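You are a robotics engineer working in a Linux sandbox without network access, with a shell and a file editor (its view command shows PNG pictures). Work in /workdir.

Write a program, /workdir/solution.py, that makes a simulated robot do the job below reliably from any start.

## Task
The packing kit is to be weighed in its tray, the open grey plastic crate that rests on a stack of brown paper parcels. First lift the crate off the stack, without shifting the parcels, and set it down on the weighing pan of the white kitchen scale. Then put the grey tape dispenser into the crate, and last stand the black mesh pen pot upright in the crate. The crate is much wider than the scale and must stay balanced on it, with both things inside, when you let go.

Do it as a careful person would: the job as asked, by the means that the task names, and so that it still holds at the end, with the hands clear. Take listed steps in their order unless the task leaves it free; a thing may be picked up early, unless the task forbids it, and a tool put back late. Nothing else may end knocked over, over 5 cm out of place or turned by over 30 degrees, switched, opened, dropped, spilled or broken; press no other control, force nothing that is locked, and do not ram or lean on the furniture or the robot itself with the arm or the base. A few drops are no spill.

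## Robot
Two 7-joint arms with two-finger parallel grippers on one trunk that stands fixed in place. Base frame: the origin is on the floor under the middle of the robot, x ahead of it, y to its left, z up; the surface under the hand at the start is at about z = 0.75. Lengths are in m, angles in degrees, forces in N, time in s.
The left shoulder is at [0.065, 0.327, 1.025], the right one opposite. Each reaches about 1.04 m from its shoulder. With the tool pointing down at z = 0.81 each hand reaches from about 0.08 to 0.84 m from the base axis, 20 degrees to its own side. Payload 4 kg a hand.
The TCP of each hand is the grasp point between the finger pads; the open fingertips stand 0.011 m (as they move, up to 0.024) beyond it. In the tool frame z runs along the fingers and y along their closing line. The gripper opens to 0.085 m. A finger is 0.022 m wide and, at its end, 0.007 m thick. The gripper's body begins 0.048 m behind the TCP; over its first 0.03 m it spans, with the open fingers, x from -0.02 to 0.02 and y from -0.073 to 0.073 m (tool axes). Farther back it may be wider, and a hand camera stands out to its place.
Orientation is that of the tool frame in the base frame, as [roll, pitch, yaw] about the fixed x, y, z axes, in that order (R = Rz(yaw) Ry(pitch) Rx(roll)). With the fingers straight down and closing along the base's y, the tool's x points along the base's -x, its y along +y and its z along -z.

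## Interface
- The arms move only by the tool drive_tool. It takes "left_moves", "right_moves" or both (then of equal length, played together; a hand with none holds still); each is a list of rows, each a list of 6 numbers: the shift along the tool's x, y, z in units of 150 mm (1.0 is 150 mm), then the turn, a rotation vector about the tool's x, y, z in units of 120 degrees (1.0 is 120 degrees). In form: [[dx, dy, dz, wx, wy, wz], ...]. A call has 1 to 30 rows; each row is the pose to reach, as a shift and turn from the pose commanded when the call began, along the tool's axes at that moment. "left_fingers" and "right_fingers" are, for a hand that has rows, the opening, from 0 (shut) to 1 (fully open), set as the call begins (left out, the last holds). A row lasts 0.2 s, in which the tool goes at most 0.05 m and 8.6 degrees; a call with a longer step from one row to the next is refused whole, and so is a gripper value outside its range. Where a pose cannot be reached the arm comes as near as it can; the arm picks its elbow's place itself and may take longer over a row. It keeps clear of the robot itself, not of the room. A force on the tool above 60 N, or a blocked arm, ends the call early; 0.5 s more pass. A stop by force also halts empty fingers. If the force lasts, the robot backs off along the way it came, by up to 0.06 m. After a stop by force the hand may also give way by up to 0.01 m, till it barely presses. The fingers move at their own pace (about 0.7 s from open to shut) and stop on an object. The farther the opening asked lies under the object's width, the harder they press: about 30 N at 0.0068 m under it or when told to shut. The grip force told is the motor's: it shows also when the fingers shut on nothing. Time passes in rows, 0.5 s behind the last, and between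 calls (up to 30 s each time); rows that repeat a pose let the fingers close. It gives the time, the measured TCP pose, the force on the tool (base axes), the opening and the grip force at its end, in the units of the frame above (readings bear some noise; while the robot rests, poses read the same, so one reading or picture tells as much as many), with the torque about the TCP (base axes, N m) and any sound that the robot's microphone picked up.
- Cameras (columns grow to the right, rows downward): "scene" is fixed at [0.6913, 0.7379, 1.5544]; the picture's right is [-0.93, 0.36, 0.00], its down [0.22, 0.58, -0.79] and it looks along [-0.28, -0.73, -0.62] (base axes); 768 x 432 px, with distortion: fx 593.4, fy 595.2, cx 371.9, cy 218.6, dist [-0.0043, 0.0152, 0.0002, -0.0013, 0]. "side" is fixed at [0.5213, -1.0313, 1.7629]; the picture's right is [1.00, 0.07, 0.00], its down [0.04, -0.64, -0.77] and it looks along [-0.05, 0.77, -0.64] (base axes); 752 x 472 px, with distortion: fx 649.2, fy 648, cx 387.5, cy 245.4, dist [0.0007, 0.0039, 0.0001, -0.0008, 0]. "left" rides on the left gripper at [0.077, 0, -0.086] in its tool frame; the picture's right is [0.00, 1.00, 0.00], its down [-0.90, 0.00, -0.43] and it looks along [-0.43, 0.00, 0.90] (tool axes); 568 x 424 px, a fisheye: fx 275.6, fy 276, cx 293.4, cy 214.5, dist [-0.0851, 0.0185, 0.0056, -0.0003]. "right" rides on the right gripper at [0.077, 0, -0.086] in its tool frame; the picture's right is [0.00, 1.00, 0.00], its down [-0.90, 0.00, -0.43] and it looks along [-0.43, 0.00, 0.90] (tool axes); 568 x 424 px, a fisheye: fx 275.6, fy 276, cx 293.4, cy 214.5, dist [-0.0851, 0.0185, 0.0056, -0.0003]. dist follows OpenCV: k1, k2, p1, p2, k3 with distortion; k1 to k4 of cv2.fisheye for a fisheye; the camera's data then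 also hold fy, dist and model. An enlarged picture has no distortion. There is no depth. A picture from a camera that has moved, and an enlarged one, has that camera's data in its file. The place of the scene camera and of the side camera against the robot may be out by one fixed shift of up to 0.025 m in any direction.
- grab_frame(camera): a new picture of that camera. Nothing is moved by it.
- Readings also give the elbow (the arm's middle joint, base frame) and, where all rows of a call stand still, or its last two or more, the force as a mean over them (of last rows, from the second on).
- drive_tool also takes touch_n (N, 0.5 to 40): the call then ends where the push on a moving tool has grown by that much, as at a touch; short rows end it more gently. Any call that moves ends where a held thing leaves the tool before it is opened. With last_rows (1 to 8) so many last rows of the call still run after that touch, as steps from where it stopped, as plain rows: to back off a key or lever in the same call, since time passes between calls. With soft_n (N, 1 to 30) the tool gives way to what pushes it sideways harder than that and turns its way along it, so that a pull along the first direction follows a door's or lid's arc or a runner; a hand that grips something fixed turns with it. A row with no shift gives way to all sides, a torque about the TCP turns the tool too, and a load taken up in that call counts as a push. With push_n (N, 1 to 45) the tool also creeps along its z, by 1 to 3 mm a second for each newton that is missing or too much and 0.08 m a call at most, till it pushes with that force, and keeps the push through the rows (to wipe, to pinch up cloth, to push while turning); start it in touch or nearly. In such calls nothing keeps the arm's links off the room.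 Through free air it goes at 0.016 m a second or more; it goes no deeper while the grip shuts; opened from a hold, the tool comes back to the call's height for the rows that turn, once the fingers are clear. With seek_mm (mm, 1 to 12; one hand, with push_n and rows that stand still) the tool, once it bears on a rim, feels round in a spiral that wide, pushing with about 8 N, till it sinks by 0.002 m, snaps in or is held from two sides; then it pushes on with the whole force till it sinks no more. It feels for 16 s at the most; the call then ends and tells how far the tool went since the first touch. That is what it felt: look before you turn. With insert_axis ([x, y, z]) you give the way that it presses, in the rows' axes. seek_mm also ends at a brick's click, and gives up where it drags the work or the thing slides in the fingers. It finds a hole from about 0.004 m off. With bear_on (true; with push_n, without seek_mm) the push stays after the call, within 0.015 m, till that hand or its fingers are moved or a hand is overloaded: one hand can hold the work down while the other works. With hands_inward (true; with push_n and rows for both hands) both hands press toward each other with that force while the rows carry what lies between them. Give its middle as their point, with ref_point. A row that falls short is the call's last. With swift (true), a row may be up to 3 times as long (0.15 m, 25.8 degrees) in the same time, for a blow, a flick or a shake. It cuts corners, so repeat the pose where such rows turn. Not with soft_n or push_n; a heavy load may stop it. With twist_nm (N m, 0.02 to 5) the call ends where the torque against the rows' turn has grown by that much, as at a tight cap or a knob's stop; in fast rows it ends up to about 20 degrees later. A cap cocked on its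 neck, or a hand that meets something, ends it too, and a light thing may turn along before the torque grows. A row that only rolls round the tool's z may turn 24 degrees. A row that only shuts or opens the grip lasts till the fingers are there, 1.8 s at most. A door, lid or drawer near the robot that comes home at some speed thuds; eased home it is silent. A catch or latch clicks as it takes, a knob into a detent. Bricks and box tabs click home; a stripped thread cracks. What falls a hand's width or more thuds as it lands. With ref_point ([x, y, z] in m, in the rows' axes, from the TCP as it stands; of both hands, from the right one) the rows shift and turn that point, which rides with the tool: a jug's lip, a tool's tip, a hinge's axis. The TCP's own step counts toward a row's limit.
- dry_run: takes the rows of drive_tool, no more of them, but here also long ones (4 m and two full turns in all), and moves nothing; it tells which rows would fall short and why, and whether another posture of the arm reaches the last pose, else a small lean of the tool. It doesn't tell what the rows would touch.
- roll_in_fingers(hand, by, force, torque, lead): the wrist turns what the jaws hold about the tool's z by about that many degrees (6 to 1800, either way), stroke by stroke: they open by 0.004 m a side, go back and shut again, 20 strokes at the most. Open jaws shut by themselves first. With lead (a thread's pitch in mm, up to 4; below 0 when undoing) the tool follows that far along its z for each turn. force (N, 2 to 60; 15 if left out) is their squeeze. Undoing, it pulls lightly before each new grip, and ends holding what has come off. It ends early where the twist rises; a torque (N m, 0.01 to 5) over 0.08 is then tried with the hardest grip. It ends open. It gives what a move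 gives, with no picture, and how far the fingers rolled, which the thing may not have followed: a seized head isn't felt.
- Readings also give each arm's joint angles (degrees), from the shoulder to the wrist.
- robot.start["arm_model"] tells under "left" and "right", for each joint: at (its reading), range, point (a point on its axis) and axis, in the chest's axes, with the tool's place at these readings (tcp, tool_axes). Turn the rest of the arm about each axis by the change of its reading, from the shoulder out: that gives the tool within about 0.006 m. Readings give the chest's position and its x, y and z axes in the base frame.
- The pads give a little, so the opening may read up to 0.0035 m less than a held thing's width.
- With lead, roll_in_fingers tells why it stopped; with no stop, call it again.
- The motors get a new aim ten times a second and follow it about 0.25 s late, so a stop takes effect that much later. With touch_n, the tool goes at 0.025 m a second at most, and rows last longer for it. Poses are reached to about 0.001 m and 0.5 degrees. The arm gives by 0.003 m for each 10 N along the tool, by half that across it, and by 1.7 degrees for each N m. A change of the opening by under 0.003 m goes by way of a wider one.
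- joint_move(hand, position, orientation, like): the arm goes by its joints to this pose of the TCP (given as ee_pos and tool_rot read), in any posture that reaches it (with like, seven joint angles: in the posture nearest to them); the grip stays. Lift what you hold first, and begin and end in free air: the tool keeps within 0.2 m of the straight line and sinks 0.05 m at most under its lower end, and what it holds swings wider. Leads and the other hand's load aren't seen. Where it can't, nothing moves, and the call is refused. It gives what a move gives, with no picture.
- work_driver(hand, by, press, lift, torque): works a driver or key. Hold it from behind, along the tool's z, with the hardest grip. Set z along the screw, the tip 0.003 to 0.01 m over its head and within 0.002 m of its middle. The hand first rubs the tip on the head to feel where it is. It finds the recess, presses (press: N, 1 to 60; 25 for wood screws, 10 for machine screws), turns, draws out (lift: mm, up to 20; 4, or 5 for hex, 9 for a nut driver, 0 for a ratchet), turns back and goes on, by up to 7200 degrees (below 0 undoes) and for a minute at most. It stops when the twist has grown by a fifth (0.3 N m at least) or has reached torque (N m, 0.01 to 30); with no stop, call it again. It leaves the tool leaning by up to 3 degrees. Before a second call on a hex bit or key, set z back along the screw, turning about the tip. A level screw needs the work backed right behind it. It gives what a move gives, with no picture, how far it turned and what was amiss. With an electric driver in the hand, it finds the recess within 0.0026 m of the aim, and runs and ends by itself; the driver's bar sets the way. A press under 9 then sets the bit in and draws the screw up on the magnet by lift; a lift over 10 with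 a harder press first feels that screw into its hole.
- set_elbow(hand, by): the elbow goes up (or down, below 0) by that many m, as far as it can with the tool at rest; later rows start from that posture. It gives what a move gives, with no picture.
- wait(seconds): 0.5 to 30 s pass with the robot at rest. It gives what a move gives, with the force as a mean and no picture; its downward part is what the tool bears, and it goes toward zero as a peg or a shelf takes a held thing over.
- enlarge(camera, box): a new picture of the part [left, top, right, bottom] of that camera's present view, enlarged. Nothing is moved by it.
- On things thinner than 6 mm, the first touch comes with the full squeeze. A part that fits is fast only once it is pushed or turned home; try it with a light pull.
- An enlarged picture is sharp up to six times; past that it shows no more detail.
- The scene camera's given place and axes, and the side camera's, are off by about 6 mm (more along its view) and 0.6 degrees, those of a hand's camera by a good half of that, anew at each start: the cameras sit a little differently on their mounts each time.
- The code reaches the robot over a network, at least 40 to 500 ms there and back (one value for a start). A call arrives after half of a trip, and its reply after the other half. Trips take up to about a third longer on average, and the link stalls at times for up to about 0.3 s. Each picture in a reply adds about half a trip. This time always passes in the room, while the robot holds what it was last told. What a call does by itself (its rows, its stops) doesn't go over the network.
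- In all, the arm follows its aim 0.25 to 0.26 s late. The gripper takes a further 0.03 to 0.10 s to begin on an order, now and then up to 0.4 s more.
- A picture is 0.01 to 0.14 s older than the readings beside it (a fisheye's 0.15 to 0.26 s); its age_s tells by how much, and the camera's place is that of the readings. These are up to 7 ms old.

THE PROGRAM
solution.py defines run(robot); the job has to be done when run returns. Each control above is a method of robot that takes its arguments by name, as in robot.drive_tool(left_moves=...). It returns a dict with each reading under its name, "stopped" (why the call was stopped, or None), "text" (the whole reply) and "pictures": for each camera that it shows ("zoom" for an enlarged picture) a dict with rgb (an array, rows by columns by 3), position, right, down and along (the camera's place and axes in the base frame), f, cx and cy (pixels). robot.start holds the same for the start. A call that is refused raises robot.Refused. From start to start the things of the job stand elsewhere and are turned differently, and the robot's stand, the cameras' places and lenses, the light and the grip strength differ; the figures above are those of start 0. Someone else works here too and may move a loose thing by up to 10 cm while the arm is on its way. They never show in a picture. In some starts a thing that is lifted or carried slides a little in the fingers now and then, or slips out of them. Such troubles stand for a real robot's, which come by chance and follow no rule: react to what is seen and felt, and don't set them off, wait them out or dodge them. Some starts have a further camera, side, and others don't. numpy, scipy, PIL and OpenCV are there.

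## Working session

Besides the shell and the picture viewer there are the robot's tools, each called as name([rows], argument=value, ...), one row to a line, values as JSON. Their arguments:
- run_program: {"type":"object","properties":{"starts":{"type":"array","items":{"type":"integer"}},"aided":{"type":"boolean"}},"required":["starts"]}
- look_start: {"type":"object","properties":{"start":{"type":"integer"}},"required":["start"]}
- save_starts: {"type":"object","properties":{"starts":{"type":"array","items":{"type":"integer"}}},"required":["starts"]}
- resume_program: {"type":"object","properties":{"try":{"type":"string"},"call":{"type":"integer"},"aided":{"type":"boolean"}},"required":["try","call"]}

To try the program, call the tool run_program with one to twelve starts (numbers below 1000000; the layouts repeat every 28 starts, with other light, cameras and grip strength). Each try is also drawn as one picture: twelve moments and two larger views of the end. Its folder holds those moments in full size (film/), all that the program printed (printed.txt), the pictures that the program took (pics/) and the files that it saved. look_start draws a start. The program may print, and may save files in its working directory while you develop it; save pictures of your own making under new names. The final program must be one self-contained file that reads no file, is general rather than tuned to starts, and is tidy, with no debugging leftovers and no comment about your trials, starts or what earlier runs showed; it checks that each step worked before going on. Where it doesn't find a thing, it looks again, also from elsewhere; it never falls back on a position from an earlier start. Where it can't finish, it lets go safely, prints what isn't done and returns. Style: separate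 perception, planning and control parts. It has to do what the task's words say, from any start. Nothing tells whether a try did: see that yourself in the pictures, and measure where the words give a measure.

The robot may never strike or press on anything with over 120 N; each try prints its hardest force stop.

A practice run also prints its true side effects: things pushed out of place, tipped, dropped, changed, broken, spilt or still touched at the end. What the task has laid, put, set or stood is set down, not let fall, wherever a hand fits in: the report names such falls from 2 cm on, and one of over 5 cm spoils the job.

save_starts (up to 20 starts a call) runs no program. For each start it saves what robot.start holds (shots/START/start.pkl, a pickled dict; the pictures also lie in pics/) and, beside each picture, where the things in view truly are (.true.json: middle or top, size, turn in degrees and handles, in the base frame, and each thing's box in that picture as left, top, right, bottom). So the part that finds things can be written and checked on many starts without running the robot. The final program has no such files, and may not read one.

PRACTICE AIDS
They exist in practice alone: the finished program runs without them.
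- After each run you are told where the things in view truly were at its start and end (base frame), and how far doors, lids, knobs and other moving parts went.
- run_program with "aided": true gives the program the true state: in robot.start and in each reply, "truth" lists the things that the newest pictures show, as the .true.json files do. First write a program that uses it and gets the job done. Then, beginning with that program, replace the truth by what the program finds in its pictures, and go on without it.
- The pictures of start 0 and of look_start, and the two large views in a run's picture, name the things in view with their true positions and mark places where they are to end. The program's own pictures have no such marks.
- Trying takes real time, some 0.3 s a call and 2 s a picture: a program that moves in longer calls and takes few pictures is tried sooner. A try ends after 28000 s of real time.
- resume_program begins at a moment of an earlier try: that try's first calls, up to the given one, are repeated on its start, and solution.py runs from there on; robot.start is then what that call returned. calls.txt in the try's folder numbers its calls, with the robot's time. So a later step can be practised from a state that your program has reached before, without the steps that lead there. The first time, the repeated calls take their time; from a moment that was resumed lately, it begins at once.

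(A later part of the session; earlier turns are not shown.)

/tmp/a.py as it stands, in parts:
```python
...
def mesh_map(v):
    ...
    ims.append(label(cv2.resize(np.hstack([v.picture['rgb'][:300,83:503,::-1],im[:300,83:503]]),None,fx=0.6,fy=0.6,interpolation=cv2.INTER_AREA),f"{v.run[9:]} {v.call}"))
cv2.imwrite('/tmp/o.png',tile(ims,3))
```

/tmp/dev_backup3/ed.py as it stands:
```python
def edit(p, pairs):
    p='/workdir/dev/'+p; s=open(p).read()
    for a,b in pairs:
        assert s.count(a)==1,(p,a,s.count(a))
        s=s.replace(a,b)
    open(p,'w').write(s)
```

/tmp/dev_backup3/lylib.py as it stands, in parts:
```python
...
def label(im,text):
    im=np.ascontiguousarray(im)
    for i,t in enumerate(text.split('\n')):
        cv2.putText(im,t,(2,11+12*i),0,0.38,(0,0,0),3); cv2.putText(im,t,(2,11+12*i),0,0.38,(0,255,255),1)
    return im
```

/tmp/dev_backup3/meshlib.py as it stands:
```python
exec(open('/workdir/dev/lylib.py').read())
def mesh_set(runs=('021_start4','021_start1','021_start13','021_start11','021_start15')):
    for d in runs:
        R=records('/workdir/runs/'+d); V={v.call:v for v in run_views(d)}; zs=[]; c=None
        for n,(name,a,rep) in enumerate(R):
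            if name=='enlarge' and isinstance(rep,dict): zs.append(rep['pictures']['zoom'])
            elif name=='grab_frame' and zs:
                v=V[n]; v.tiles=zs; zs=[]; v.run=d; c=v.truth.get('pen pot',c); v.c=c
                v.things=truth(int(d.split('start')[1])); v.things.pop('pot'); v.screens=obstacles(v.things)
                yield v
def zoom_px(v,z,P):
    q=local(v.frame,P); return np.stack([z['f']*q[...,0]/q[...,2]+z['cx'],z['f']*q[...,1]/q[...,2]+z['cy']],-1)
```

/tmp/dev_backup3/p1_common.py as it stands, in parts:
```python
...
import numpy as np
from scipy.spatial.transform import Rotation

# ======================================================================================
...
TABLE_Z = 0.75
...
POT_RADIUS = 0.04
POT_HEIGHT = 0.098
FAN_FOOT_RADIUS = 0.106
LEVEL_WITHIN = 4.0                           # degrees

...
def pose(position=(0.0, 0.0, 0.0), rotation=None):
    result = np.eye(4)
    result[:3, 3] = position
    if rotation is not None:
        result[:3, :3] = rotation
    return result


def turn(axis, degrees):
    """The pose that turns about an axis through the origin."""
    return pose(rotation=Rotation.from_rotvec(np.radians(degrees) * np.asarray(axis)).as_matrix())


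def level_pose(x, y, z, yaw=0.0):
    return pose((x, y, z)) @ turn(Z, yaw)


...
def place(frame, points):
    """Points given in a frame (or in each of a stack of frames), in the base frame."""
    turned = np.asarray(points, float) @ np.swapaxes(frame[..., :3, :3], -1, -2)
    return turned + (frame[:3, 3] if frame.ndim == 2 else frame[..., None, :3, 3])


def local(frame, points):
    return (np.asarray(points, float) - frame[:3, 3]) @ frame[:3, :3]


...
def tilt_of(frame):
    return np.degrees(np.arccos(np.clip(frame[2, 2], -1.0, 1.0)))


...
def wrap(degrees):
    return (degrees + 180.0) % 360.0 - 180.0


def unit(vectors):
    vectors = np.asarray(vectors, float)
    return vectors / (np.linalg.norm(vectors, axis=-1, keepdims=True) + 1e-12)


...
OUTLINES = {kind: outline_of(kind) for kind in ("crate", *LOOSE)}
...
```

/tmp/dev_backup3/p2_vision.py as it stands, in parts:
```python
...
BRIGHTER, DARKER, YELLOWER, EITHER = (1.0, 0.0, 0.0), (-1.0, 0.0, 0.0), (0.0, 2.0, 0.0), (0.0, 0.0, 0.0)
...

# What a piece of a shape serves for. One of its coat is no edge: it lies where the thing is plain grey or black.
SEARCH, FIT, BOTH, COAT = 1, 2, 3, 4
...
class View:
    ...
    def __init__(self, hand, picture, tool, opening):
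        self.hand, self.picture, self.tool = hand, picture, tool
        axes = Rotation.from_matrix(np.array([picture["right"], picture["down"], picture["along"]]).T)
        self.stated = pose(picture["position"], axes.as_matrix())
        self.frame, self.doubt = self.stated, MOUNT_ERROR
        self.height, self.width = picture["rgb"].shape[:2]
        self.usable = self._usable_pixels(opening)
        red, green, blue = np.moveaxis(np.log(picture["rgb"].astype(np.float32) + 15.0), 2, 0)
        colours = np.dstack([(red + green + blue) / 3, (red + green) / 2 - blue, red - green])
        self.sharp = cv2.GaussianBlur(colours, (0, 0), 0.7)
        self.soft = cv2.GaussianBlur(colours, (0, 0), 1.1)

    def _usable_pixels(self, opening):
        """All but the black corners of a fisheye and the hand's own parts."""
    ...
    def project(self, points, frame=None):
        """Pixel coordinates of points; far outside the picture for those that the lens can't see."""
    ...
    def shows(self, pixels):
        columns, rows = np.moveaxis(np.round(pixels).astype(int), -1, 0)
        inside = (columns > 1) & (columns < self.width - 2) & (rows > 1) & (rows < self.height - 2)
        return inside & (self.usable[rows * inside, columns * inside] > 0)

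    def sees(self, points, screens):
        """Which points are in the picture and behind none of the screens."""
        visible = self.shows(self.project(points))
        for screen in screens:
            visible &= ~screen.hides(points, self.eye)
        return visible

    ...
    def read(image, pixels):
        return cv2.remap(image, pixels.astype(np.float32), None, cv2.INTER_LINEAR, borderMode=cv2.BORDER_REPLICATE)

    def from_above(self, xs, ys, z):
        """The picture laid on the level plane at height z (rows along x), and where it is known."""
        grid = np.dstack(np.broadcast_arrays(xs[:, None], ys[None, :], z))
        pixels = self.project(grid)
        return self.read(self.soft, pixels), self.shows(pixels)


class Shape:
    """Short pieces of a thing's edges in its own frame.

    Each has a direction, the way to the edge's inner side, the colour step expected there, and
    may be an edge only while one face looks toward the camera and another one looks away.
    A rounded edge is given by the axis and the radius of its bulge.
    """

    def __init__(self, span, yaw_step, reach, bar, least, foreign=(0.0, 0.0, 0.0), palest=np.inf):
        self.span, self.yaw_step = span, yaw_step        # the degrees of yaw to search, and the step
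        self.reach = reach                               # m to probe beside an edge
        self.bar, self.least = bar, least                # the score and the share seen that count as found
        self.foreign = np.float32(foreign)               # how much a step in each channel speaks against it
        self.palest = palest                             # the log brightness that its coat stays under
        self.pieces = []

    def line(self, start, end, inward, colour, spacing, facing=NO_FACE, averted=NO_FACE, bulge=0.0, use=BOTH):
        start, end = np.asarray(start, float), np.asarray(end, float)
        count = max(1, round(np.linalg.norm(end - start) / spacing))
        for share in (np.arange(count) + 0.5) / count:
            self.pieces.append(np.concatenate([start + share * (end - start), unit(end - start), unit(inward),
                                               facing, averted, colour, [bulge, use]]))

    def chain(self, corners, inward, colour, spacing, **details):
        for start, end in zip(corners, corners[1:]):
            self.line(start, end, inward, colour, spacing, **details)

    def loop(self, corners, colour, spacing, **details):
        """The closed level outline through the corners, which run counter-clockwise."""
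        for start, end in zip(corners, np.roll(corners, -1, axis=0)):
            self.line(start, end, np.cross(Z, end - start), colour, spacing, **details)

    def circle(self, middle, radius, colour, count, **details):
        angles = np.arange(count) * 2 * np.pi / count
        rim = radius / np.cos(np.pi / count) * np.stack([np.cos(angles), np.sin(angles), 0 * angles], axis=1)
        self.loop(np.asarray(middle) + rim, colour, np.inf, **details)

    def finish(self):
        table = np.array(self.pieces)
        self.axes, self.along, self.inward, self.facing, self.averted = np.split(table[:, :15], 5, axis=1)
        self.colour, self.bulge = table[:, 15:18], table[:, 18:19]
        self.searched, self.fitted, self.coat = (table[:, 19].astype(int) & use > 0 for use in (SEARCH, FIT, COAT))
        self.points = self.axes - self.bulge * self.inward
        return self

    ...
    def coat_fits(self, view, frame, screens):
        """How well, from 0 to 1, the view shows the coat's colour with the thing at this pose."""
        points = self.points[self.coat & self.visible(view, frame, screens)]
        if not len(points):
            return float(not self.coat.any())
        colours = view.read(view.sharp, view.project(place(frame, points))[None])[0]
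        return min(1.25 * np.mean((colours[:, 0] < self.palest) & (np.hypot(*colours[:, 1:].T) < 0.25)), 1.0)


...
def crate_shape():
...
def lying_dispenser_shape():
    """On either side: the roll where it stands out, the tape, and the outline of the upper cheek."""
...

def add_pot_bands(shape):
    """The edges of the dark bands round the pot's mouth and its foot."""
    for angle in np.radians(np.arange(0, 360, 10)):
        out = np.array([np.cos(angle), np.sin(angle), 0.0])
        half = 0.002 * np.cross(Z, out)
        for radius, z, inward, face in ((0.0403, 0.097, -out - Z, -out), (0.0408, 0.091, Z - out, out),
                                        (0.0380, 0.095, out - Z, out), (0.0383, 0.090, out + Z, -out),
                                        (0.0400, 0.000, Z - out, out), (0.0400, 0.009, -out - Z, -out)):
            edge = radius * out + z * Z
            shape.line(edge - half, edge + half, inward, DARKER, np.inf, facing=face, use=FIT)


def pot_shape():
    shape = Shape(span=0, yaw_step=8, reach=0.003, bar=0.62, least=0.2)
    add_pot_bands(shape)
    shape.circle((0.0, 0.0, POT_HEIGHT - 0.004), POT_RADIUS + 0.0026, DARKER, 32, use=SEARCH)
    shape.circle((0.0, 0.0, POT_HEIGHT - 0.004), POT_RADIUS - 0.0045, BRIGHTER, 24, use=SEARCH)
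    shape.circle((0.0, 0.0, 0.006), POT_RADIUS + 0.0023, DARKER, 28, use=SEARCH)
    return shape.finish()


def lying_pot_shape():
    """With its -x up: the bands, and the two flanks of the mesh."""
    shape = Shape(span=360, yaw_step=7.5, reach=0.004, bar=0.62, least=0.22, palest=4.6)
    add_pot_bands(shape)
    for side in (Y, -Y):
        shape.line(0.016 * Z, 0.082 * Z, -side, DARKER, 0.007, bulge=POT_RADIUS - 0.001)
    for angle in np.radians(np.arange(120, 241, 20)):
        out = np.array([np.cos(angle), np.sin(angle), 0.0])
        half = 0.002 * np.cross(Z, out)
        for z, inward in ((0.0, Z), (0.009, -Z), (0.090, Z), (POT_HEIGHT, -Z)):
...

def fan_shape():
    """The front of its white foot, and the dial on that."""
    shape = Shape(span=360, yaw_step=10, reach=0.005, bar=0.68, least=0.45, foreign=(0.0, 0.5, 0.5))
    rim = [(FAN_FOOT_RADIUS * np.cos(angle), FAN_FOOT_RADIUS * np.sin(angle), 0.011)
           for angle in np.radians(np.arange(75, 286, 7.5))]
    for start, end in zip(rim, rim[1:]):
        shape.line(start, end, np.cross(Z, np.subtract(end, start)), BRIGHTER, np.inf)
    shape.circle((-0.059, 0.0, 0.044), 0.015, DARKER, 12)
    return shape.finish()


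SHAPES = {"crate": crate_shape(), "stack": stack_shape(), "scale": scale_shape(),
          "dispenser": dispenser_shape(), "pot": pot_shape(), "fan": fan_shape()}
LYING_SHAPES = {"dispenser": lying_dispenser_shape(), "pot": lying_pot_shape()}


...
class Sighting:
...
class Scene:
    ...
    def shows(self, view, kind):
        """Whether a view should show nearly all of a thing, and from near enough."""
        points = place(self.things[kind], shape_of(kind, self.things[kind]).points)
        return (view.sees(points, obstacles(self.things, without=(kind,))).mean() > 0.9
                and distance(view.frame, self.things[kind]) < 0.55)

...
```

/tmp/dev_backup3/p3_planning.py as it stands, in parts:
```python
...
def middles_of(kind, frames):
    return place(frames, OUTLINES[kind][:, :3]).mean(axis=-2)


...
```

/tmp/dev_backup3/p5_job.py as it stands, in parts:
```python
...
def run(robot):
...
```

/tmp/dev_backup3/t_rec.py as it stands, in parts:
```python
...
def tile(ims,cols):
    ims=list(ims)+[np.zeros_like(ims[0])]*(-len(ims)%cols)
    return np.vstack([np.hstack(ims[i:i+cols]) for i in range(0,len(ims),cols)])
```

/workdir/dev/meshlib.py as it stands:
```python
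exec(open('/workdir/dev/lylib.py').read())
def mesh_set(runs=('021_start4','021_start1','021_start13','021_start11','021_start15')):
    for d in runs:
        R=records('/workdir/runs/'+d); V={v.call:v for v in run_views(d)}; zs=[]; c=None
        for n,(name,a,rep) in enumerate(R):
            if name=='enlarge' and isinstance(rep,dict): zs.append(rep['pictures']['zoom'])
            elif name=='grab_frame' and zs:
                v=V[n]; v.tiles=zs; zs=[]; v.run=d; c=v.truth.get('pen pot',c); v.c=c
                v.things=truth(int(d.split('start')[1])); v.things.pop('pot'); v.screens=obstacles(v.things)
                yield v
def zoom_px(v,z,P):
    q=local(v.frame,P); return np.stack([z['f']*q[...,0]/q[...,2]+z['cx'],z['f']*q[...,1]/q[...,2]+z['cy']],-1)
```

run_program(starts=[26,27,46])

```text
start 26: the program ran to its end; ended at 463 s after 154 calls; force stops 0; side effects: none; picture: runs/022_start26/film.png
truly, at the start (base frame, m): delivery crate middle [0.46, 0.35, 0.92], turned -90.0 degrees; kitchen scale pan top [0.508, -0.05, 0.768], turned -90.0 degrees; tape dispenser middle [0.389, -0.398, 0.786], turned 129.0 degrees; crate top [0.46, 0.35, 0.872], turned -90.0 degrees; pen pot middle [0.871, 0.206, 0.799], turned -103.0 degrees; wrapped pack of box blanks middle [0.46, 0.35, 0.832], turned -90.0 degrees; wrapped pack of box blanks middle [0.46, 0.35, 0.777], turned -90.0 degrees; kitchen scale tare button middle [0.404, -0.105, 0.769], slid to -0.0 (shut 0.0, open 0.002); kitchen scale middle [0.49, -0.05, 0.759], turned -90.0 degrees; desk fan vanes middle [0.843, -0.04, 1.015], turned to -0.0 degrees (shut 0.0, open 180.0); top green box blank tuck flap middle [0.648, 0.413, 0.758], turned to -0.1 degrees (shut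 90.0, open 0.0); green box blank tuck flap middle [0.645, 0.419, 0.754], turned to 0.0 degrees (shut 90.0, open 0.0); green box blank tuck flap middle [0.651, 0.426, 0.756], turned to -0.0 degrees (shut 90.0, open 0.0); green box blank tuck flap middle [0.652, 0.446, 0.752], turned to 0.0 degrees (shut 90.0, open 0.0); order card middle [0.6, -0.3, 0.75], turned -88.0 degrees
truly, at the end (base frame, m): delivery crate middle [0.559, -0.051, 0.828], turned -81.0 degrees; kitchen scale pan top [0.508, -0.05, 0.768], turned -90.0 degrees; tape dispenser middle [0.519, -0.088, 0.816], turned 120.0 degrees; crate top [0.559, -0.051, 0.78], turned -81.0 degrees; pen pot middle [0.562, 0.022, 0.829], turned -105.0 degrees; wrapped pack of box blanks middle [0.46, 0.35, 0.832], turned -90.0 degrees; wrapped pack of box blanks middle [0.46, 0.35, 0.777], turned -90.0 degrees
truly, parts that move: kitchen scale tare button slides from 0 (shut) to 2 (open) mm: -0 at the start, -0 to -0 on the way, -0 at the end; desk fan vanes turns from 0 (shut) to 180 (open) degrees: -0 at the start, -0 to -0 on the way, -0 at the end; top green box blank tuck flap turns from 90 (shut) to 0 (open) degrees: -0.1 at the start, -0.1 to -0.1 on the way, -0.1 at the end; green box blank tuck flap turns from 90 (shut) to 0 (open) degrees: 0 at the start, 0 to 0 on the way, 0 at the end; green box blank tuck flap turns from 90 (shut) to 0 (open) degrees: -0 at the start, -0 to -0 on the way, -0 at the end; green box blank tuck flap turns from 90 (shut) to 0 (open) degrees: 0 at the start, 0 to 0 on the way, 0 at the end; top green box blank left dust flap turns from 90 (shut) to 0 (open) degrees: 0 at the start, 0 to 0 on the way, 0 at the end; top green box blank lid turns from 90 (shut) to 0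 (open) degrees: 0 at the start, 0 to 0 on the way, 0 at the end
The crate has slipped from the left hand, which takes hold again.
Setback: a finger met something on its way to the crate.
Setback: the held thing slipped out of the fingers.
Setback: the dispenser has moved.
Setback: the held thing slipped out of the fingers.
Done: the kit stands in its crate on the scale.

start 27: the program ran to its end; ended at 267 s after 95 calls; force stops 0; side effects: none; picture: runs/022_start27/film.png
truly, at the start (base frame, m): delivery crate middle [0.46, 0.25, 0.92], turned -90.0 degrees; kitchen scale pan top [0.508, -0.15, 0.768], turned -90.0 degrees; tape dispenser middle [0.387, -0.601, 0.786], turned 43.0 degrees; crate top [0.46, 0.25, 0.872], turned -90.0 degrees; pen pot middle [0.81, 0.129, 0.799], turned -54.0 degrees; kitchen scale tare button middle [0.404, -0.205, 0.769], slid to -0.0 (shut 0.0, open 0.002); kitchen scale middle [0.49, -0.15, 0.759], turned -90.0 degrees; wrapped pack of box blanks middle [0.46, 0.25, 0.832], turned -90.0 degrees; desk fan vanes middle [0.843, -0.14, 1.015], turned to -0.0 degrees (shut 0.0, open 180.0); wrapped pack of box blanks middle [0.46, 0.25, 0.777], turned -90.0 degrees
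truly, at the end (base frame, m): delivery crate middle [0.56, -0.153, 0.828], turned -80.0 degrees; kitchen scale pan top [0.508, -0.15, 0.768], turned -90.0 degrees; tape dispenser middle [0.521, -0.192, 0.816], turned 75.0 degrees; crate top [0.56, -0.153, 0.78], turned -80.0 degrees; pen pot middle [0.547, -0.058, 0.829], turned -96.0 degrees; ink pad middle [0.599, -0.555, 0.757], turned -90.0 degrees
truly, parts that move: kitchen scale tare button slides from 0 (shut) to 2 (open) mm: -0 at the start, -0 to -0 on the way, -0 at the end; desk fan vanes turns from 0 (shut) to 180 (open) degrees: -0 at the start, -0 to -0 on the way, -0 at the end; desk fan speed dial turns from 0 (shut) to 120 (open) degrees: 0 at the start, 0 to 0 on the way, 0 at the end; top green box blank tuck flap turns from 90 (shut) to 0 (open) degrees: -0.1 at the start, -0.1 to -0.1 on the way, -0.1 at the end; green box blank tuck flap turns from 90 (shut) to 0 (open) degrees: 0 at the start, 0 to 0 on the way, 0 at the end; green box blank tuck flap turns from 90 (shut) to 0 (open) degrees: -0 at the start, -0 to -0 on the way, -0 at the end; green box blank tuck flap turns from 90 (shut) to 0 (open) degrees: 0 at the start, 0 to 0 on the way, 0 at the end; green box blank right dust flap turns from 90 (shut) to 0 (open) degrees: -0 at the start, -0 to -0 on the way, -0 at the end
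The crate has slipped from the right hand, which takes hold again.
Done: the kit stands in its crate on the scale.

start 46: the program ran to its end; ended at 348 s after 122 calls; force stops 0; side effects: none; picture: runs/022_start46/film.png
truly, at the start (base frame, m): delivery crate middle [0.41, 0.35, 0.92], turned -90.0 degrees; kitchen scale pan top [0.458, -0.05, 0.768], turned -90.0 degrees; tape dispenser middle [0.379, -0.359, 0.786], turned 134.0 degrees; crate top [0.41, 0.35, 0.872], turned -90.0 degrees; pen pot middle [0.621, 0.181, 0.799], turned -14.0 degrees; kitchen scale tare button middle [0.354, -0.105, 0.769], slid to -0.0 (shut 0.0, open 0.002); kitchen scale middle [0.44, -0.05, 0.759], turned -90.0 degrees; wrapped pack of box blanks middle [0.41, 0.35, 0.832], turned -90.0 degrees; wrapped pack of box blanks middle [0.41, 0.35, 0.777], turned -90.0 degrees; desk fan vanes middle [0.793, -0.04, 1.015], turned to -0.0 degrees (shut 0.0, open 180.0); order card middle [0.55, -0.3, 0.75], turned -88.0 degrees
truly, at the end (base frame, m): delivery crate middle [0.509, -0.052, 0.828], turned -81.0 degrees; kitchen scale pan top [0.458, -0.05, 0.768], turned -90.0 degrees; tape dispenser middle [0.467, -0.09, 0.816], turned 135.0 degrees; crate top [0.509, -0.052, 0.78], turned -81.0 degrees; pen pot middle [0.505, 0.016, 0.829], turned 35.0 degrees; wrapped pack of box blanks middle [0.41, 0.35, 0.832], turned -90.0 degrees; sponge middle [0.58, -0.67, 0.766]; marker pen middle [0.58, -0.57, 0.759], turned -2.0 degrees; wrapped pack of box blanks middle [0.41, 0.35, 0.777], turned -90.0 degrees; ink pad middle [0.549, -0.455, 0.757], turned -90.0 degrees
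truly, parts that move: kitchen scale tare button slides from 0 (shut) to 2 (open) mm: -0 at the start, -0 to -0 on the way, -0 at the end; desk fan vanes turns from 0 (shut) to 180 (open) degrees: -0 at the start, -0 to -0 on the way, -0 at the end; desk fan speed dial turns from 0 (shut) to 120 (open) degrees: 0 at the start, 0 to 0 on the way, 0 at the end; top green box blank tuck flap turns from 90 (shut) to 0 (open) degrees: -0.1 at the start, -0.1 to -0.1 on the way, -0.1 at the end; green box blank tuck flap turns from 90 (shut) to 0 (open) degrees: 0 at the start, 0 to 0 on the way, 0 at the end; green box blank tuck flap turns from 90 (shut) to 0 (open) degrees: 0 at the start, 0 to 0 on the way, 0 at the end; top green box blank lid turns from 90 (shut) to 0 (open) degrees: 0 at the start, 0 to 0 on the way, 0 at the end; top green box blank left dust flap turns from 90 (shut) to 0 (open) degrees: 0 at the start, 0 to 0 on the way, 0 at the end
The pot is set aside first.
The crate has slipped from the left hand, which takes hold again.
Done: the kit stands in its crate on the scale.
```

```bash
cd /workdir; cp solution.py /tmp/final_v1.py; cat runs/022_start26/calls.txt | cut -c1-170 | sed -n 30,154p | awk 'NR<=0'; ls runs/022_start26 runs/022_start26/pics | head -40
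```

```text
runs/022_start26:
calls.txt
film
film.png
pics
printed.txt
solution.py

runs/022_start26/pics:
000_left.json
000_left.png
000_right.json
000_right.png
000_scene.json
000_scene.png
000_side.json
000_side.png
004_right.json
004_right.png
007_left.json
007_left.png
014_left.json
014_left.png
015_right.json
015_right.png
019_left.json
019_left.png
022_right.json
022_right.png
025_right.json
025_right.png
027_right.json
027_right.png
034_left.json
034_left.png
035_right.json
035_right.png
053_right.json
053_right.png
058_left.json
```

View /workdir/runs/022_start26/film.png

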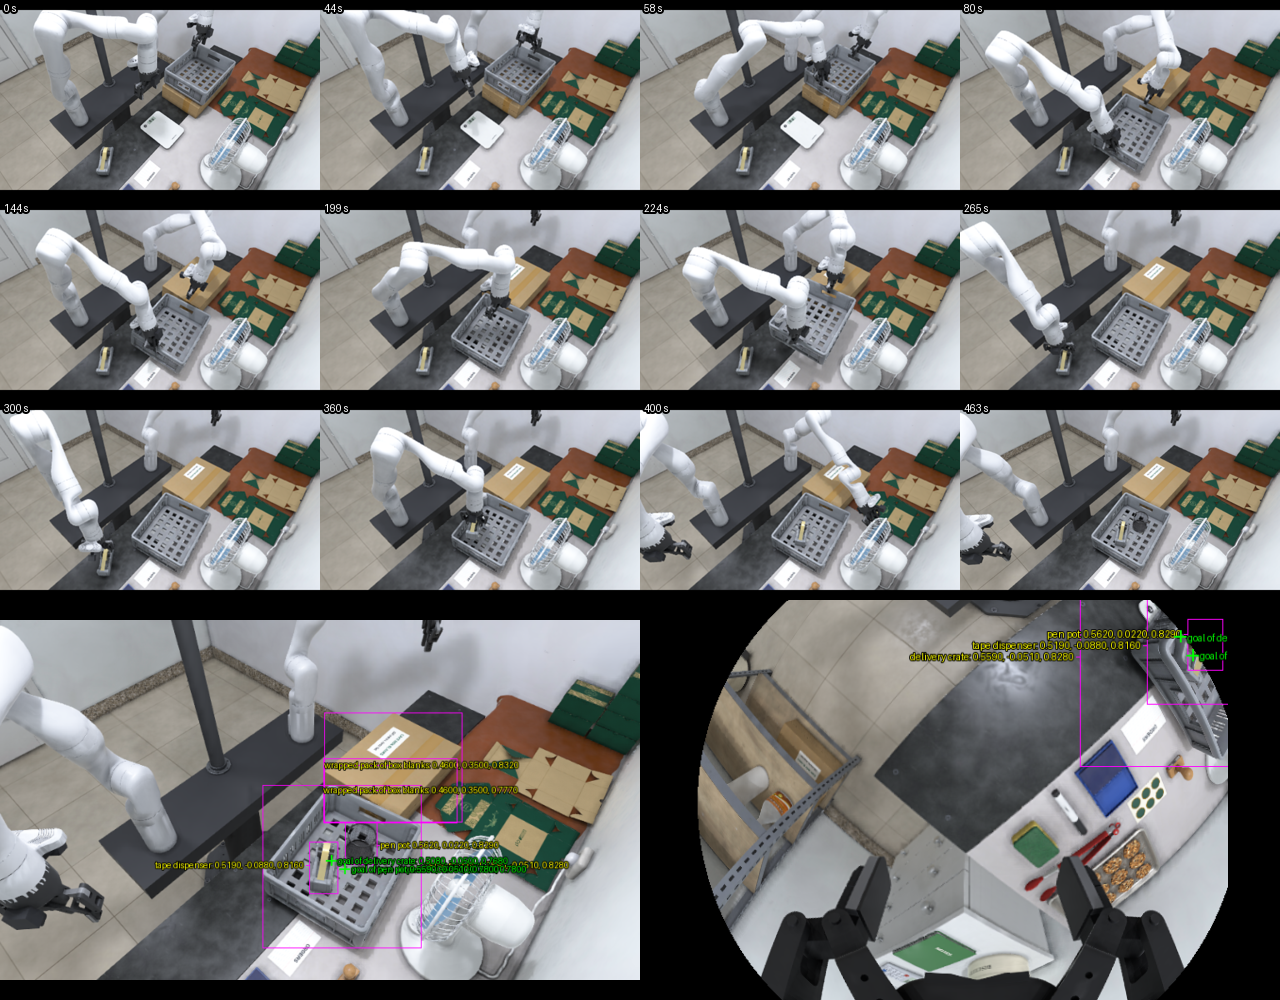

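```bash
cd /workdir/dev; cat > /tmp/b.py <<'E'
src=open('/tmp/a.py').read().split('ims=[]')[0]; exec(src)
S=[]
for v in mesh_set():
    m=mesh_map(v); mid=np.array(v.c['centre'])
    S.append(dict(run=v.run,call=v.call,c=v.c,dist=np.linalg.norm(v.eye-mid)))
    z=unit(mid-v.eye); x=unit(np.cross(v.frame[:3,1],z)); y=np.cross(z,x); t=np.linspace(-.09,.09,150); P=mid+t[None,:,None]*x+t[:,None,None]*y
    px=v.project(P).astype(np.float32); im=cv2.remap(v.picture['rgb'][...,::-1].copy(),px,None,cv2.INTER_CUBIC)
    for zt in sorted(v.tiles,key=lambda z:z['f']):
        q=zoom_px(v,zt,P).astype(np.float32); ok=(q>1).all(-1)&(q<566).all(-1)
        im[ok]=cv2.remap(cv2.GaussianBlur(zt['rgb'][...,::-1].copy(),(0,0),0.7),q,None,cv2.INTER_LINEAR)[ok]
    im=(255*(im/255.)**0.7).astype(np.uint8)
    mm=cv2.remap(m,px,None,cv2.INTER_LINEAR); mm=cv2.applyColorMap(np.clip((np.log(np.nan_to_num(mm)+1e-4)-np.log(0.002))/np.log(25)*255,0,255).astype(np.uint8),cv2.COLORMAP_JET)
    S[-1]['im']=label(np.hstack([im,mm]),f"{v.run[9:]} {v.call} {S[-1]['dist']:.2f}")
for s in S: print(s['run'],s['call'],s['c']['centre'],s['c']['yaw'],s['c']['tilt'],round(s['dist'],2)) if s is S[0] or s['c']['centre']!=S[S.index(s)-1]['c']['centre'] else 0
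cv2.imwrite('/tmp/o.png',tile([s['im'] for s in S],5))
E
sed -i 's/S\[S.index(s)-1\]/S[[id(q) for q in S].index(id(s))-1]/' /tmp/b.py; python3 /tmp/b.py
```

```text
021_start4 36 [0.537, -0.578, 0.797] 137.0 99 0.36
021_start4 76 [0.489, -0.557, 0.79] 54.0 90 0.22
021_start1 34 [0.411, -0.215, 0.8] -176.0 75 0.32
021_start13 35 [0.679, -0.302, 0.79] -117.0 90 0.38
021_start11 36 [0.72, 0.286, 0.798] 60.0 90 0.37
021_start15 40 [0.643, 0.166, 0.79] -174.0 90 0.39
```

View /tmp/o.png

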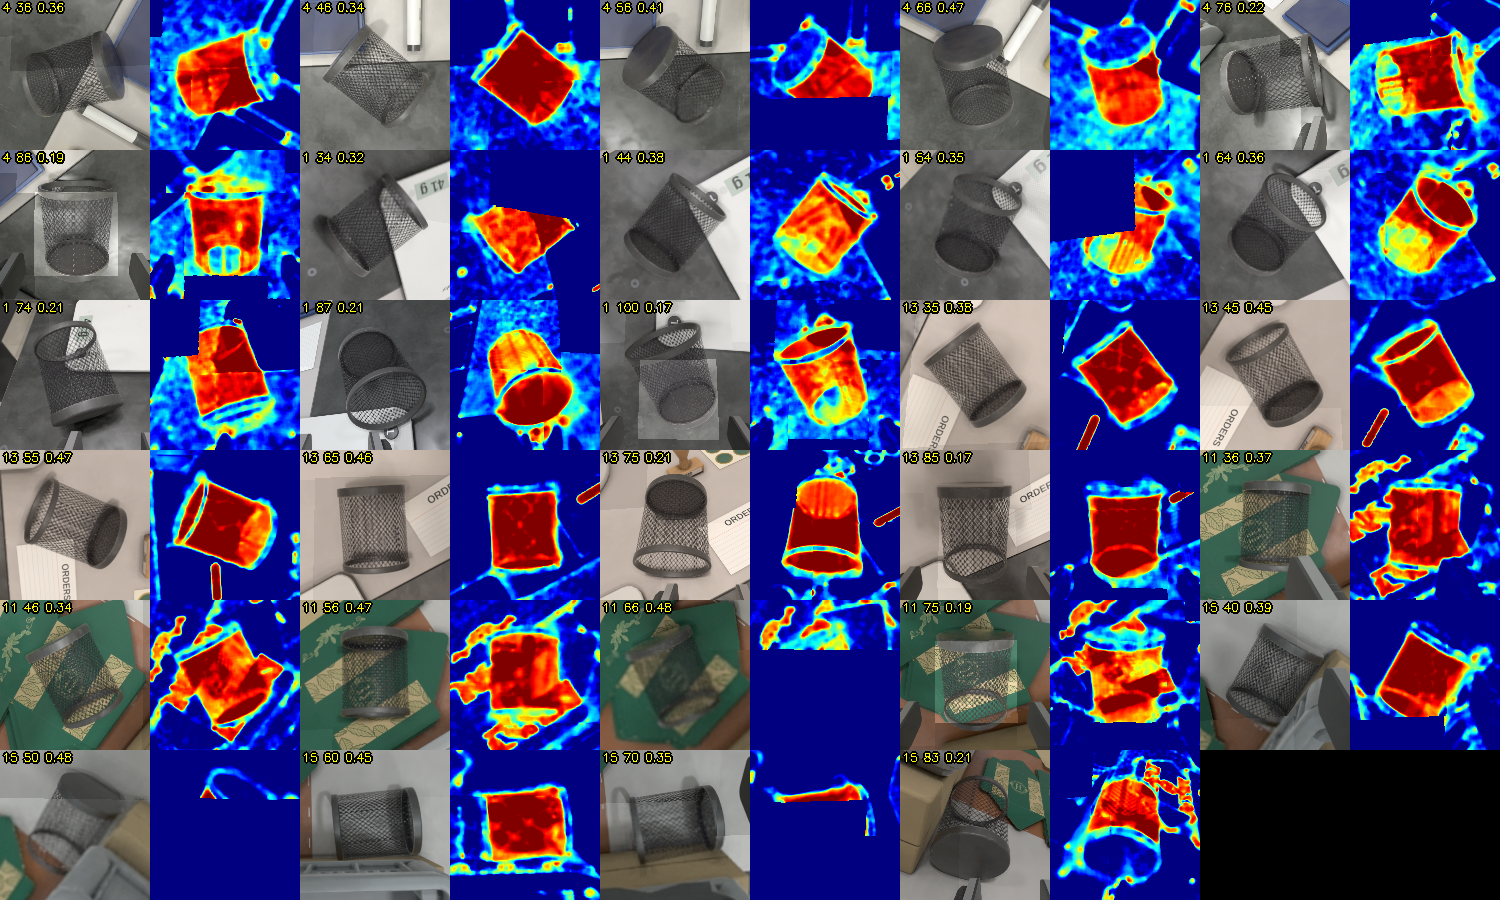

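```bash
cd /workdir/dev; cat > /tmp/e1.py <<'E'
import sys; sys.path.insert(0,'/workdir/dev')
from ed import edit
edit('/workdir/dev/p1_common.py',[("from scipy.spatial.transform import Rotation\n","from scipy.optimize import minimize\nfrom scipy.spatial.transform import Rotation\n"),
("POT_HEIGHT = 0.098\n","POT_HEIGHT = 0.098\nPOT_BAND = 0.0085                            # of plain metal, round its mouth and its foot\n")])
s=open('/workdir/dev/p2_vision.py').read()
a=s.index('def add_pot_bands'); b=s.index('def fan_shape')
s=s[:a]+'''def pot_shape():
    """The edges of the dark bands round its mouth and its foot."""
    shape = Shape(span=0, yaw_step=8, reach=0.003, bar=0.62, least=0.2)
    for angle in np.radians(np.arange(0, 360, 10)):
        out = np.array([np.cos(angle), np.sin(angle), 0.0])
        half = 0.002 * np.cross(Z, out)
        for radius, z, inward, face in ((0.0403, 0.097, -out - Z, -out), (0.0408, 0.091, Z - out, out),
                                        (0.0380, 0.095, out - Z, out), (0.0383, 0.090, out + Z, -out),
                                        (0.0400, 0.000, Z - out, out), (0.0400, 0.009, -out - Z, -out)):
            edge = radius * out + z * Z
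            shape.line(edge - half, edge + half, inward, DARKER, np.inf, facing=face, use=FIT)
    shape.circle((0.0, 0.0, POT_HEIGHT - 0.004), POT_RADIUS + 0.0026, DARKER, 32, use=SEARCH)
    shape.circle((0.0, 0.0, POT_HEIGHT - 0.004), POT_RADIUS - 0.0045, BRIGHTER, 24, use=SEARCH)
    shape.circle((0.0, 0.0, 0.006), POT_RADIUS + 0.0023, DARKER, 28, use=SEARCH)
    return shape.finish()


'''+s[b:]
open('/workdir/dev/p2_vision.py','w').write(s)
edit('/workdir/dev/p2_vision.py',[
('''        self.soft = cv2.GaussianBlur(colours, (0, 0), 1.1)
''','''        self.soft = cv2.GaussianBlur(colours, (0, 0), 1.1)
        self.closeups = []
'''),
('''        return self.read(self.soft, pixels), self.shows(pixels)

''','''        return self.read(self.soft, pixels), self.shows(pixels)

    def mesh_at(self, grid, screens):
        """How much the view looks like mesh at a grid of points, from -1 to 1; zero where that isn't known."""
        mesh = np.zeros(grid.shape[:2], np.float32)
        for closeup in sorted(self.closeups, key=lambda closeup: closeup.focal_length):
            values = closeup.mesh_at(local(self.frame, grid))
            mesh = np.where(np.isnan(values), mesh, values)
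        return mesh * self.sees(grid, screens)


class Closeup:
    """An enlarged part of a view, read for the fine criss-cross of the pot's mesh."""

    BOXES = [[left, top, left + 125, top + 125] for left in (106, 231, 356) for top in (0, 125, 250)]
    PIXEL = 0.0005      # m of a lying pot that a pixel is made to cover

    def __init__(self, view, picture):
        focal_length, centre = picture["f"], np.array([picture["cx"], picture["cy"]])
        sight = view.frame[:3, :3] @ (*(np.array(picture["rgb"].shape[1::-1]) / 2 - centre) / focal_length, 1.0)
        depth = (view.eye[2] - TABLE_Z - POT_RADIUS) / max(-sight[2], 0.2)
        shrink = np.clip(depth / focal_length / self.PIXEL, 0.2, 1.0)
        self.focal_length, self.centre = shrink * focal_length, shrink * (centre + 0.5) - 0.5
        grey = cv2.resize(picture["rgb"].mean(axis=2, dtype=np.float32), None, fx=shrink, fy=shrink,
                          interpolation=cv2.INTER_AREA)
        crossings = cv2.cornerMinEigenVal(cv2.GaussianBlur(np.log(grey + 15.0), (0, 0), 0.9), 5)
        grain = cv2.medianBlur(np.clip(1250.0 * np.sqrt(np.abs(crossings)), 1, 255).astype(np.uint8), 13)
        self.mesh = np.clip(np.log(grain / np.float32(30.0)) / 0.5, -1.0, 1.0)

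    def mesh_at(self, grid):
        """The same as for a view, for points in the camera's frame; not a number outside the picture."""
        pixels = self.focal_length * grid[..., :2] / np.maximum(grid[..., 2:], 1e-3) + self.centre
        return cv2.remap(self.mesh, pixels.astype(np.float32), None, cv2.INTER_LINEAR, borderValue=np.nan)

'''),
('''foreign=(0.0, 0.0, 0.0), palest=np.inf):''','''foreign=(0.0, 0.0, 0.0)):'''),
('''        self.palest = palest                             # the log brightness that its coat stays under
''',''),
('''        return min(1.25 * np.mean((colours[:, 0] < self.palest) & (np.hypot(*colours[:, 1:].T) < 0.25)), 1.0)''',
 '''        return min(1.25 * np.mean(np.hypot(*colours[:, 1:].T) < 0.25), 1.0)'''),
("it lies where the thing is plain grey or black.","it lies where the thing is plain grey."),
('''LYING_SHAPES = {"dispenser": lying_dispenser_shape(), "pot": lying_pot_shape()}
''','''LYING_SHAPES = {"dispenser": lying_dispenser_shape(), "pot": MeshModel}
'''),
('''SHAPES = {"crate": crate_shape()''','''class MeshModel:
    """The pot's mesh, fitted to a patch of a view. A lying pot is known by that, as its edges are faint."""

    bar, least = 0.7, 0.45
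    SPREAD = np.array([0.01, 0.01, 0.004, 15.0, 6.0])    # of the middle (m), the axis's yaw and its tilt

    def __init__(self, view, middle, screens):
        across = unit(np.cross(middle - view.eye, view.frame[:3, 1]))
        ticks = np.linspace(-0.085, 0.085, 48)
        grid = middle + ticks[:, None, None] * across + ticks[:, None] * unit(np.cross(middle - view.eye, across))
        self.eye, self.rays = view.eye, (grid - view.eye).reshape(-1, 3)
        self.mesh = view.mesh_at(grid, screens).ravel()

    @staticmethod
    def pose_of(state):
        return level_pose(*state[:4]) @ turn(Y, state[4]) @ pose(-POT_HEIGHT / 2 * Z)

    def judge(self, frame):
        """How the mesh stands out from what is round it with the pot at this pose, and the share that is seen."""
        def ramp(inside):
            return np.clip(0.5 + inside / 0.004, 0.0, 1.0)

        eye, rays = local(frame, self.eye), self.rays @ frame[:3, :3]
        rays = rays / (np.linalg.norm(rays[:, :2], axis=1, keepdims=True) + 1e-9)
        inside = POT_RADIUS - np.abs(rays[:, 0] * eye[1] - rays[:, 1] * eye[0])
        chord = np.sqrt(np.maximum(inside * (2 * POT_RADIUS - inside), 0.0))
        near, far = (eye[2] + rays[:, 2] * (way * chord - rays[:, :2] @ eye[:2]) for way in (-1, 1))
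        wall = np.where(near > POT_HEIGHT, far, near)
        meshed = ramp(np.minimum(inside, POT_HEIGHT / 2 - POT_BAND - np.abs(wall - POT_HEIGHT / 2)))
        within = np.minimum(np.maximum(near, far), POT_HEIGHT - np.minimum(near, far))
        plain = ramp(np.minimum(inside + 0.01, within + 0.003)) - meshed
        known = self.mesh != 0
        shares = [part @ self.mesh / (part @ known + 10.0) for part in (meshed, plain)]
        return (shares[0] - shares[1]) / 2, meshed @ np.maximum(self.mesh, 0.0) / (meshed.sum() + 10.0)

    def fit(self, state):
        def misfit(change):
            return 0.01 * (change[2] ** 2 + change[4] ** 2) - self.judge(self.pose_of(state + change * self.SPREAD))[0]

        options = {"initial_simplex": np.eye(6, 5, -1), "xatol": 0.05, "fatol": 0.001}
        frame = self.pose_of(state + minimize(misfit, np.zeros(5), method="Nelder-Mead", options=options).x * self.SPREAD)
        return Sighting("pot", frame, *self.judge(frame), None)


SHAPES = {"crate": crate_shape()'''),
])
E
python3 /tmp/e1.py; cat ed.py; cat > t_mesh.py <<'E'
exec(open('/workdir/dev/meshlib.py').read())
def mesh_views():
    for v in mesh_set():
        v.closeups=[Closeup(v,z) for z in v.tiles]; yield v
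def show(v,s,mid):
    z=unit(mid-v.eye); x=unit(np.cross(v.frame[:3,1],z)); y=np.cross(z,x); t=np.linspace(-.09,.09,150); P=mid+t[None,:,None]*x+t[:,None,None]*y
    im=cv2.remap(v.picture['rgb'][...,::-1].copy(),v.project(P).astype(np.float32),None,cv2.INTER_CUBIC); im=(255*(im/255.)**0.7).astype(np.uint8)
    m=v.mesh_at(P,v.screens); im[...,1]=np.clip(im[...,1]+50*(m>0),0,255); im[...,0]=np.clip(im[...,0]+90*(m==0),0,255)
    if s is not None:
        o=OUTLINES['pot'][:,:3]; d=place(s.frame,o)-v.eye; uv=np.stack([d@x,d@y],1)/(d@z)[:,None]*np.linalg.norm(mid-v.eye)
        for p,q in zip((uv+.09)/.18*149,o): cv2.circle(im,tuple(np.round(p).astype(int)),1,(0,0,255) if q[2] else (0,255,255),-1)
    return im
if __name__=='__main__':
  ims=[]
  for v in mesh_views():
    mid=np.array(v.c['centre']); t=time.time(); rng=np.random.default_rng(1)
    m0=mid+(*rng.uniform(-.01,.01,2),0); m0[2]=0.79; M=MeshModel(v,m0,v.screens)
    st=[np.array([*m0,y,90]) for y in range(0,360,30)]+[np.array([*m0[:2],0.799,0,0])]
    st.sort(key=lambda s:-M.judge(M.pose_of(s))[0]); S=sorted([M.fit(s) for s in st[:4]],key=lambda s:-s.score); s=S[0]
    twin=[q for q in S if q.frame[:3,2]@s.frame[:3,2]<-0.5]
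    e=(middles_of('pot',s.frame)-mid)*1000; yaw=np.degrees(np.arctan2(*s.frame[1::-1,2]))
    print(v.run[9:],v.call,f"{s.score:.2f}/{s.seen:.2f} twin {twin[0].score if twin else 0:.2f} err",np.round(e),f"yaw {wrap(yaw-v.c['yaw']):.0f} tilt {tilt_of(s.frame):.0f}/{v.c['tilt']} eye {local(s.frame,v.eye)[2]:.2f} {time.time()-t:.1f}s")
    ims.append(label(show(v,s,mid),f"{v.run[9:]} {v.call} {s.score:.2f}"))
  cv2.imwrite('/tmp/o.png',tile(ims,8))
E
python3 t_mesh.py
```

```text
def edit(p, pairs):
    p='/workdir/dev/'+p; s=open(p).read()
    for a,b in pairs:
        assert s.count(a)==1,(p,a,s.count(a))
        s=s.replace(a,b)
    open(p,'w').write(s)Traceback (most recent call last):
  File "/tmp/e1.py", line 3, in <module>
    edit('/workdir/dev/p1_common.py',[("from scipy.spatial.transform import Rotation\n","from scipy.optimize import minimize\nfrom scipy.spatial.transform import Rotation\n"),
    ~~~~^^^^^^^^^^^^^^^^^^^^^^^^^^^^^^^^^^^^^^^^^^^^^^^^^^^^^^^^^^^^^^^^^^^^^^^^^^^^^^^^^^^^^^^^^^^^^^^^^^^^^^^^^^^^^^^^^^^^^^^^^^^^^^^^^^^^^^^^^^^^^^^^^^^^^^^^^^^^^^^^^^^^^^^
    ("POT_HEIGHT = 0.098\n","POT_HEIGHT = 0.098\nPOT_BAND = 0.0085                            # of plain metal, round its mouth and its foot\n")])
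    ^^^^^^^^^^^^^^^^^^^^^^^^^^^^^^^^^^^^^^^^^^^^^^^^^^^^^^^^^^^^^^^^^^^^^^^^^^^^^^^^^^^^^^^^^^^^^^^^^^^^^^^^^^^^^^^^^^^^^^^^^^^^^^^^^^^^^^^^^^^^^^
  File "/workdir/dev/ed.py", line 2, in edit
    p='/workdir/dev/'+p; s=open(p).read()
                           ~~~~^^^
FileNotFoundError: [Errno 2] No such file or directory: '/workdir/dev//workdir/dev/p1_common.py'
Traceback (most recent call last):
  File "/workdir/dev/t_mesh.py", line 15, in <module>
    for v in mesh_views():
             ~~~~~~~~~~^^
  File "/workdir/dev/t_mesh.py", line 4, in mesh_views
    v.closeups=[Closeup(v,z) for z in v.tiles]; yield v
                ^^^^^^^
NameError: name 'Closeup' is not defined
```

```bash
cd /workdir/dev; sed -i "s#edit('/workdir/dev/#edit('#" /tmp/e1.py; python3 /tmp/e1.py && python3 t_mesh.py
```

```text
4 36 0.77/0.92 twin 0.77 err [-13.  -4.  -5.] yaw 172 tilt 95/99 eye -0.04 0.4s
4 46 0.82/0.96 twin 0.82 err [-6. -4. -2.] yaw 92 tilt 91/99 eye 0.03 0.3s
4 56 0.89/0.70 twin 0.79 err [-6. -3. -4.] yaw 90 tilt 95/99 eye -0.15 0.2s
4 66 0.87/0.94 twin 0.00 err [-6. -7. -6.] yaw 88 tilt 95/99 eye -0.20 0.4s
4 76 0.66/0.78 twin 0.64 err [ 14. -14.   2.] yaw 87 tilt 95/90 eye -0.03 0.2s
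4 86 0.54/0.61 twin 0.54 err [14. -8. -1.] yaw 169 tilt 93/90 eye 0.03 0.3s
1 34 0.78/0.92 twin 0.76 err [ 1. -2. -3.] yaw 106 tilt 98/75 eye 0.07 0.2s
1 44 0.67/0.77 twin 0.63 err [ 2. -8. -9.] yaw -165 tilt 90/75 eye 0.03 0.3s
1 54 0.61/0.68 twin 0.59 err [ -2.  19. -12.] yaw 34 tilt 91/75 eye -0.06 0.2s
1 64 0.61/0.74 twin 0.60 err [ -9.   9. -11.] yaw -168 tilt 97/75 eye -0.04 0.3s
1 74 0.76/0.94 twin 0.00 err [  7. -14.  -5.] yaw -71 tilt 94/75 eye -0.06 0.2s
1 87 0.60/0.77 twin 0.00 err [-4.  2. -2.] yaw 141 tilt 11/75 eye 0.20 0.3s
1 100 0.59/0.67 twin 0.59 err [ -3.  16. -12.] yaw 37 tilt 92/75 eye 0.01 0.2s
13 35 0.88/0.95 twin 0.88 err [0. 0. 4.] yaw 91 tilt 88/90 eye 0.01 0.3s
13 45 0.79/0.94 twin 0.71 err [-2.  1.  3.] yaw -90 tilt 87/90 eye 0.23 0.3s
13 55 0.80/0.94 twin 0.00 err [-2.  2.  4.] yaw -90 tilt 89/90 eye 0.21 0.3s
13 65 0.86/0.94 twin 0.86 err [-4.  3.  3.] yaw -90 tilt 88/90 eye 0.02 0.3s
13 75 0.80/0.92 twin 0.70 err [-7.  3.  3.] yaw -89 tilt 88/90 eye 0.16 0.2s
13 85 0.89/0.93 twin 0.89 err [-2.  2.  3.] yaw -89 tilt 90/90 eye -0.01 0.2s
11 36 0.66/0.90 twin 0.66 err [ 2. -0. -5.] yaw -91 tilt 87/90 eye 0.07 0.3s
11 46 0.63/0.96 twin 0.63 err [-2.  2. -5.] yaw -91 tilt 92/90 eye 0.10 0.2s
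11 56 0.59/0.93 twin 0.53 err [  6. -17.  -7.] yaw 3 tilt 98/90 eye -0.11 0.2s
11 66 0.50/0.02 twin 0.38 err [-15. -13.  -8.] yaw 11 tilt 91/90 eye -0.19 0.3s
11 75 0.71/0.88 twin 0.70 err [-3.  2. -3.] yaw 90 tilt 87/90 eye -0.02 0.2s
15 40 0.87/0.92 twin 0.86 err [1. 2. 3.] yaw 88 tilt 92/90 eye 0.13 0.3s
15 50 0.62/0.01 twin 0.00 err [0. 2. 1.] yaw -94 tilt 92/90 eye -0.19 0.5s
15 60 0.84/0.94 twin 0.83 err [ 1. -0.  3.] yaw 90 tilt 87/90 eye 0.03 0.3s
15 70 0.79/0.13 twin 0.00 err [ 8. -3.  2.] yaw 3 tilt 90/90 eye -0.05 0.4s
15 83 0.89/0.92 twin 0.53 err [ 0. -1. -1.] yaw -91 tilt 91/90 eye -0.10 0.4s
```

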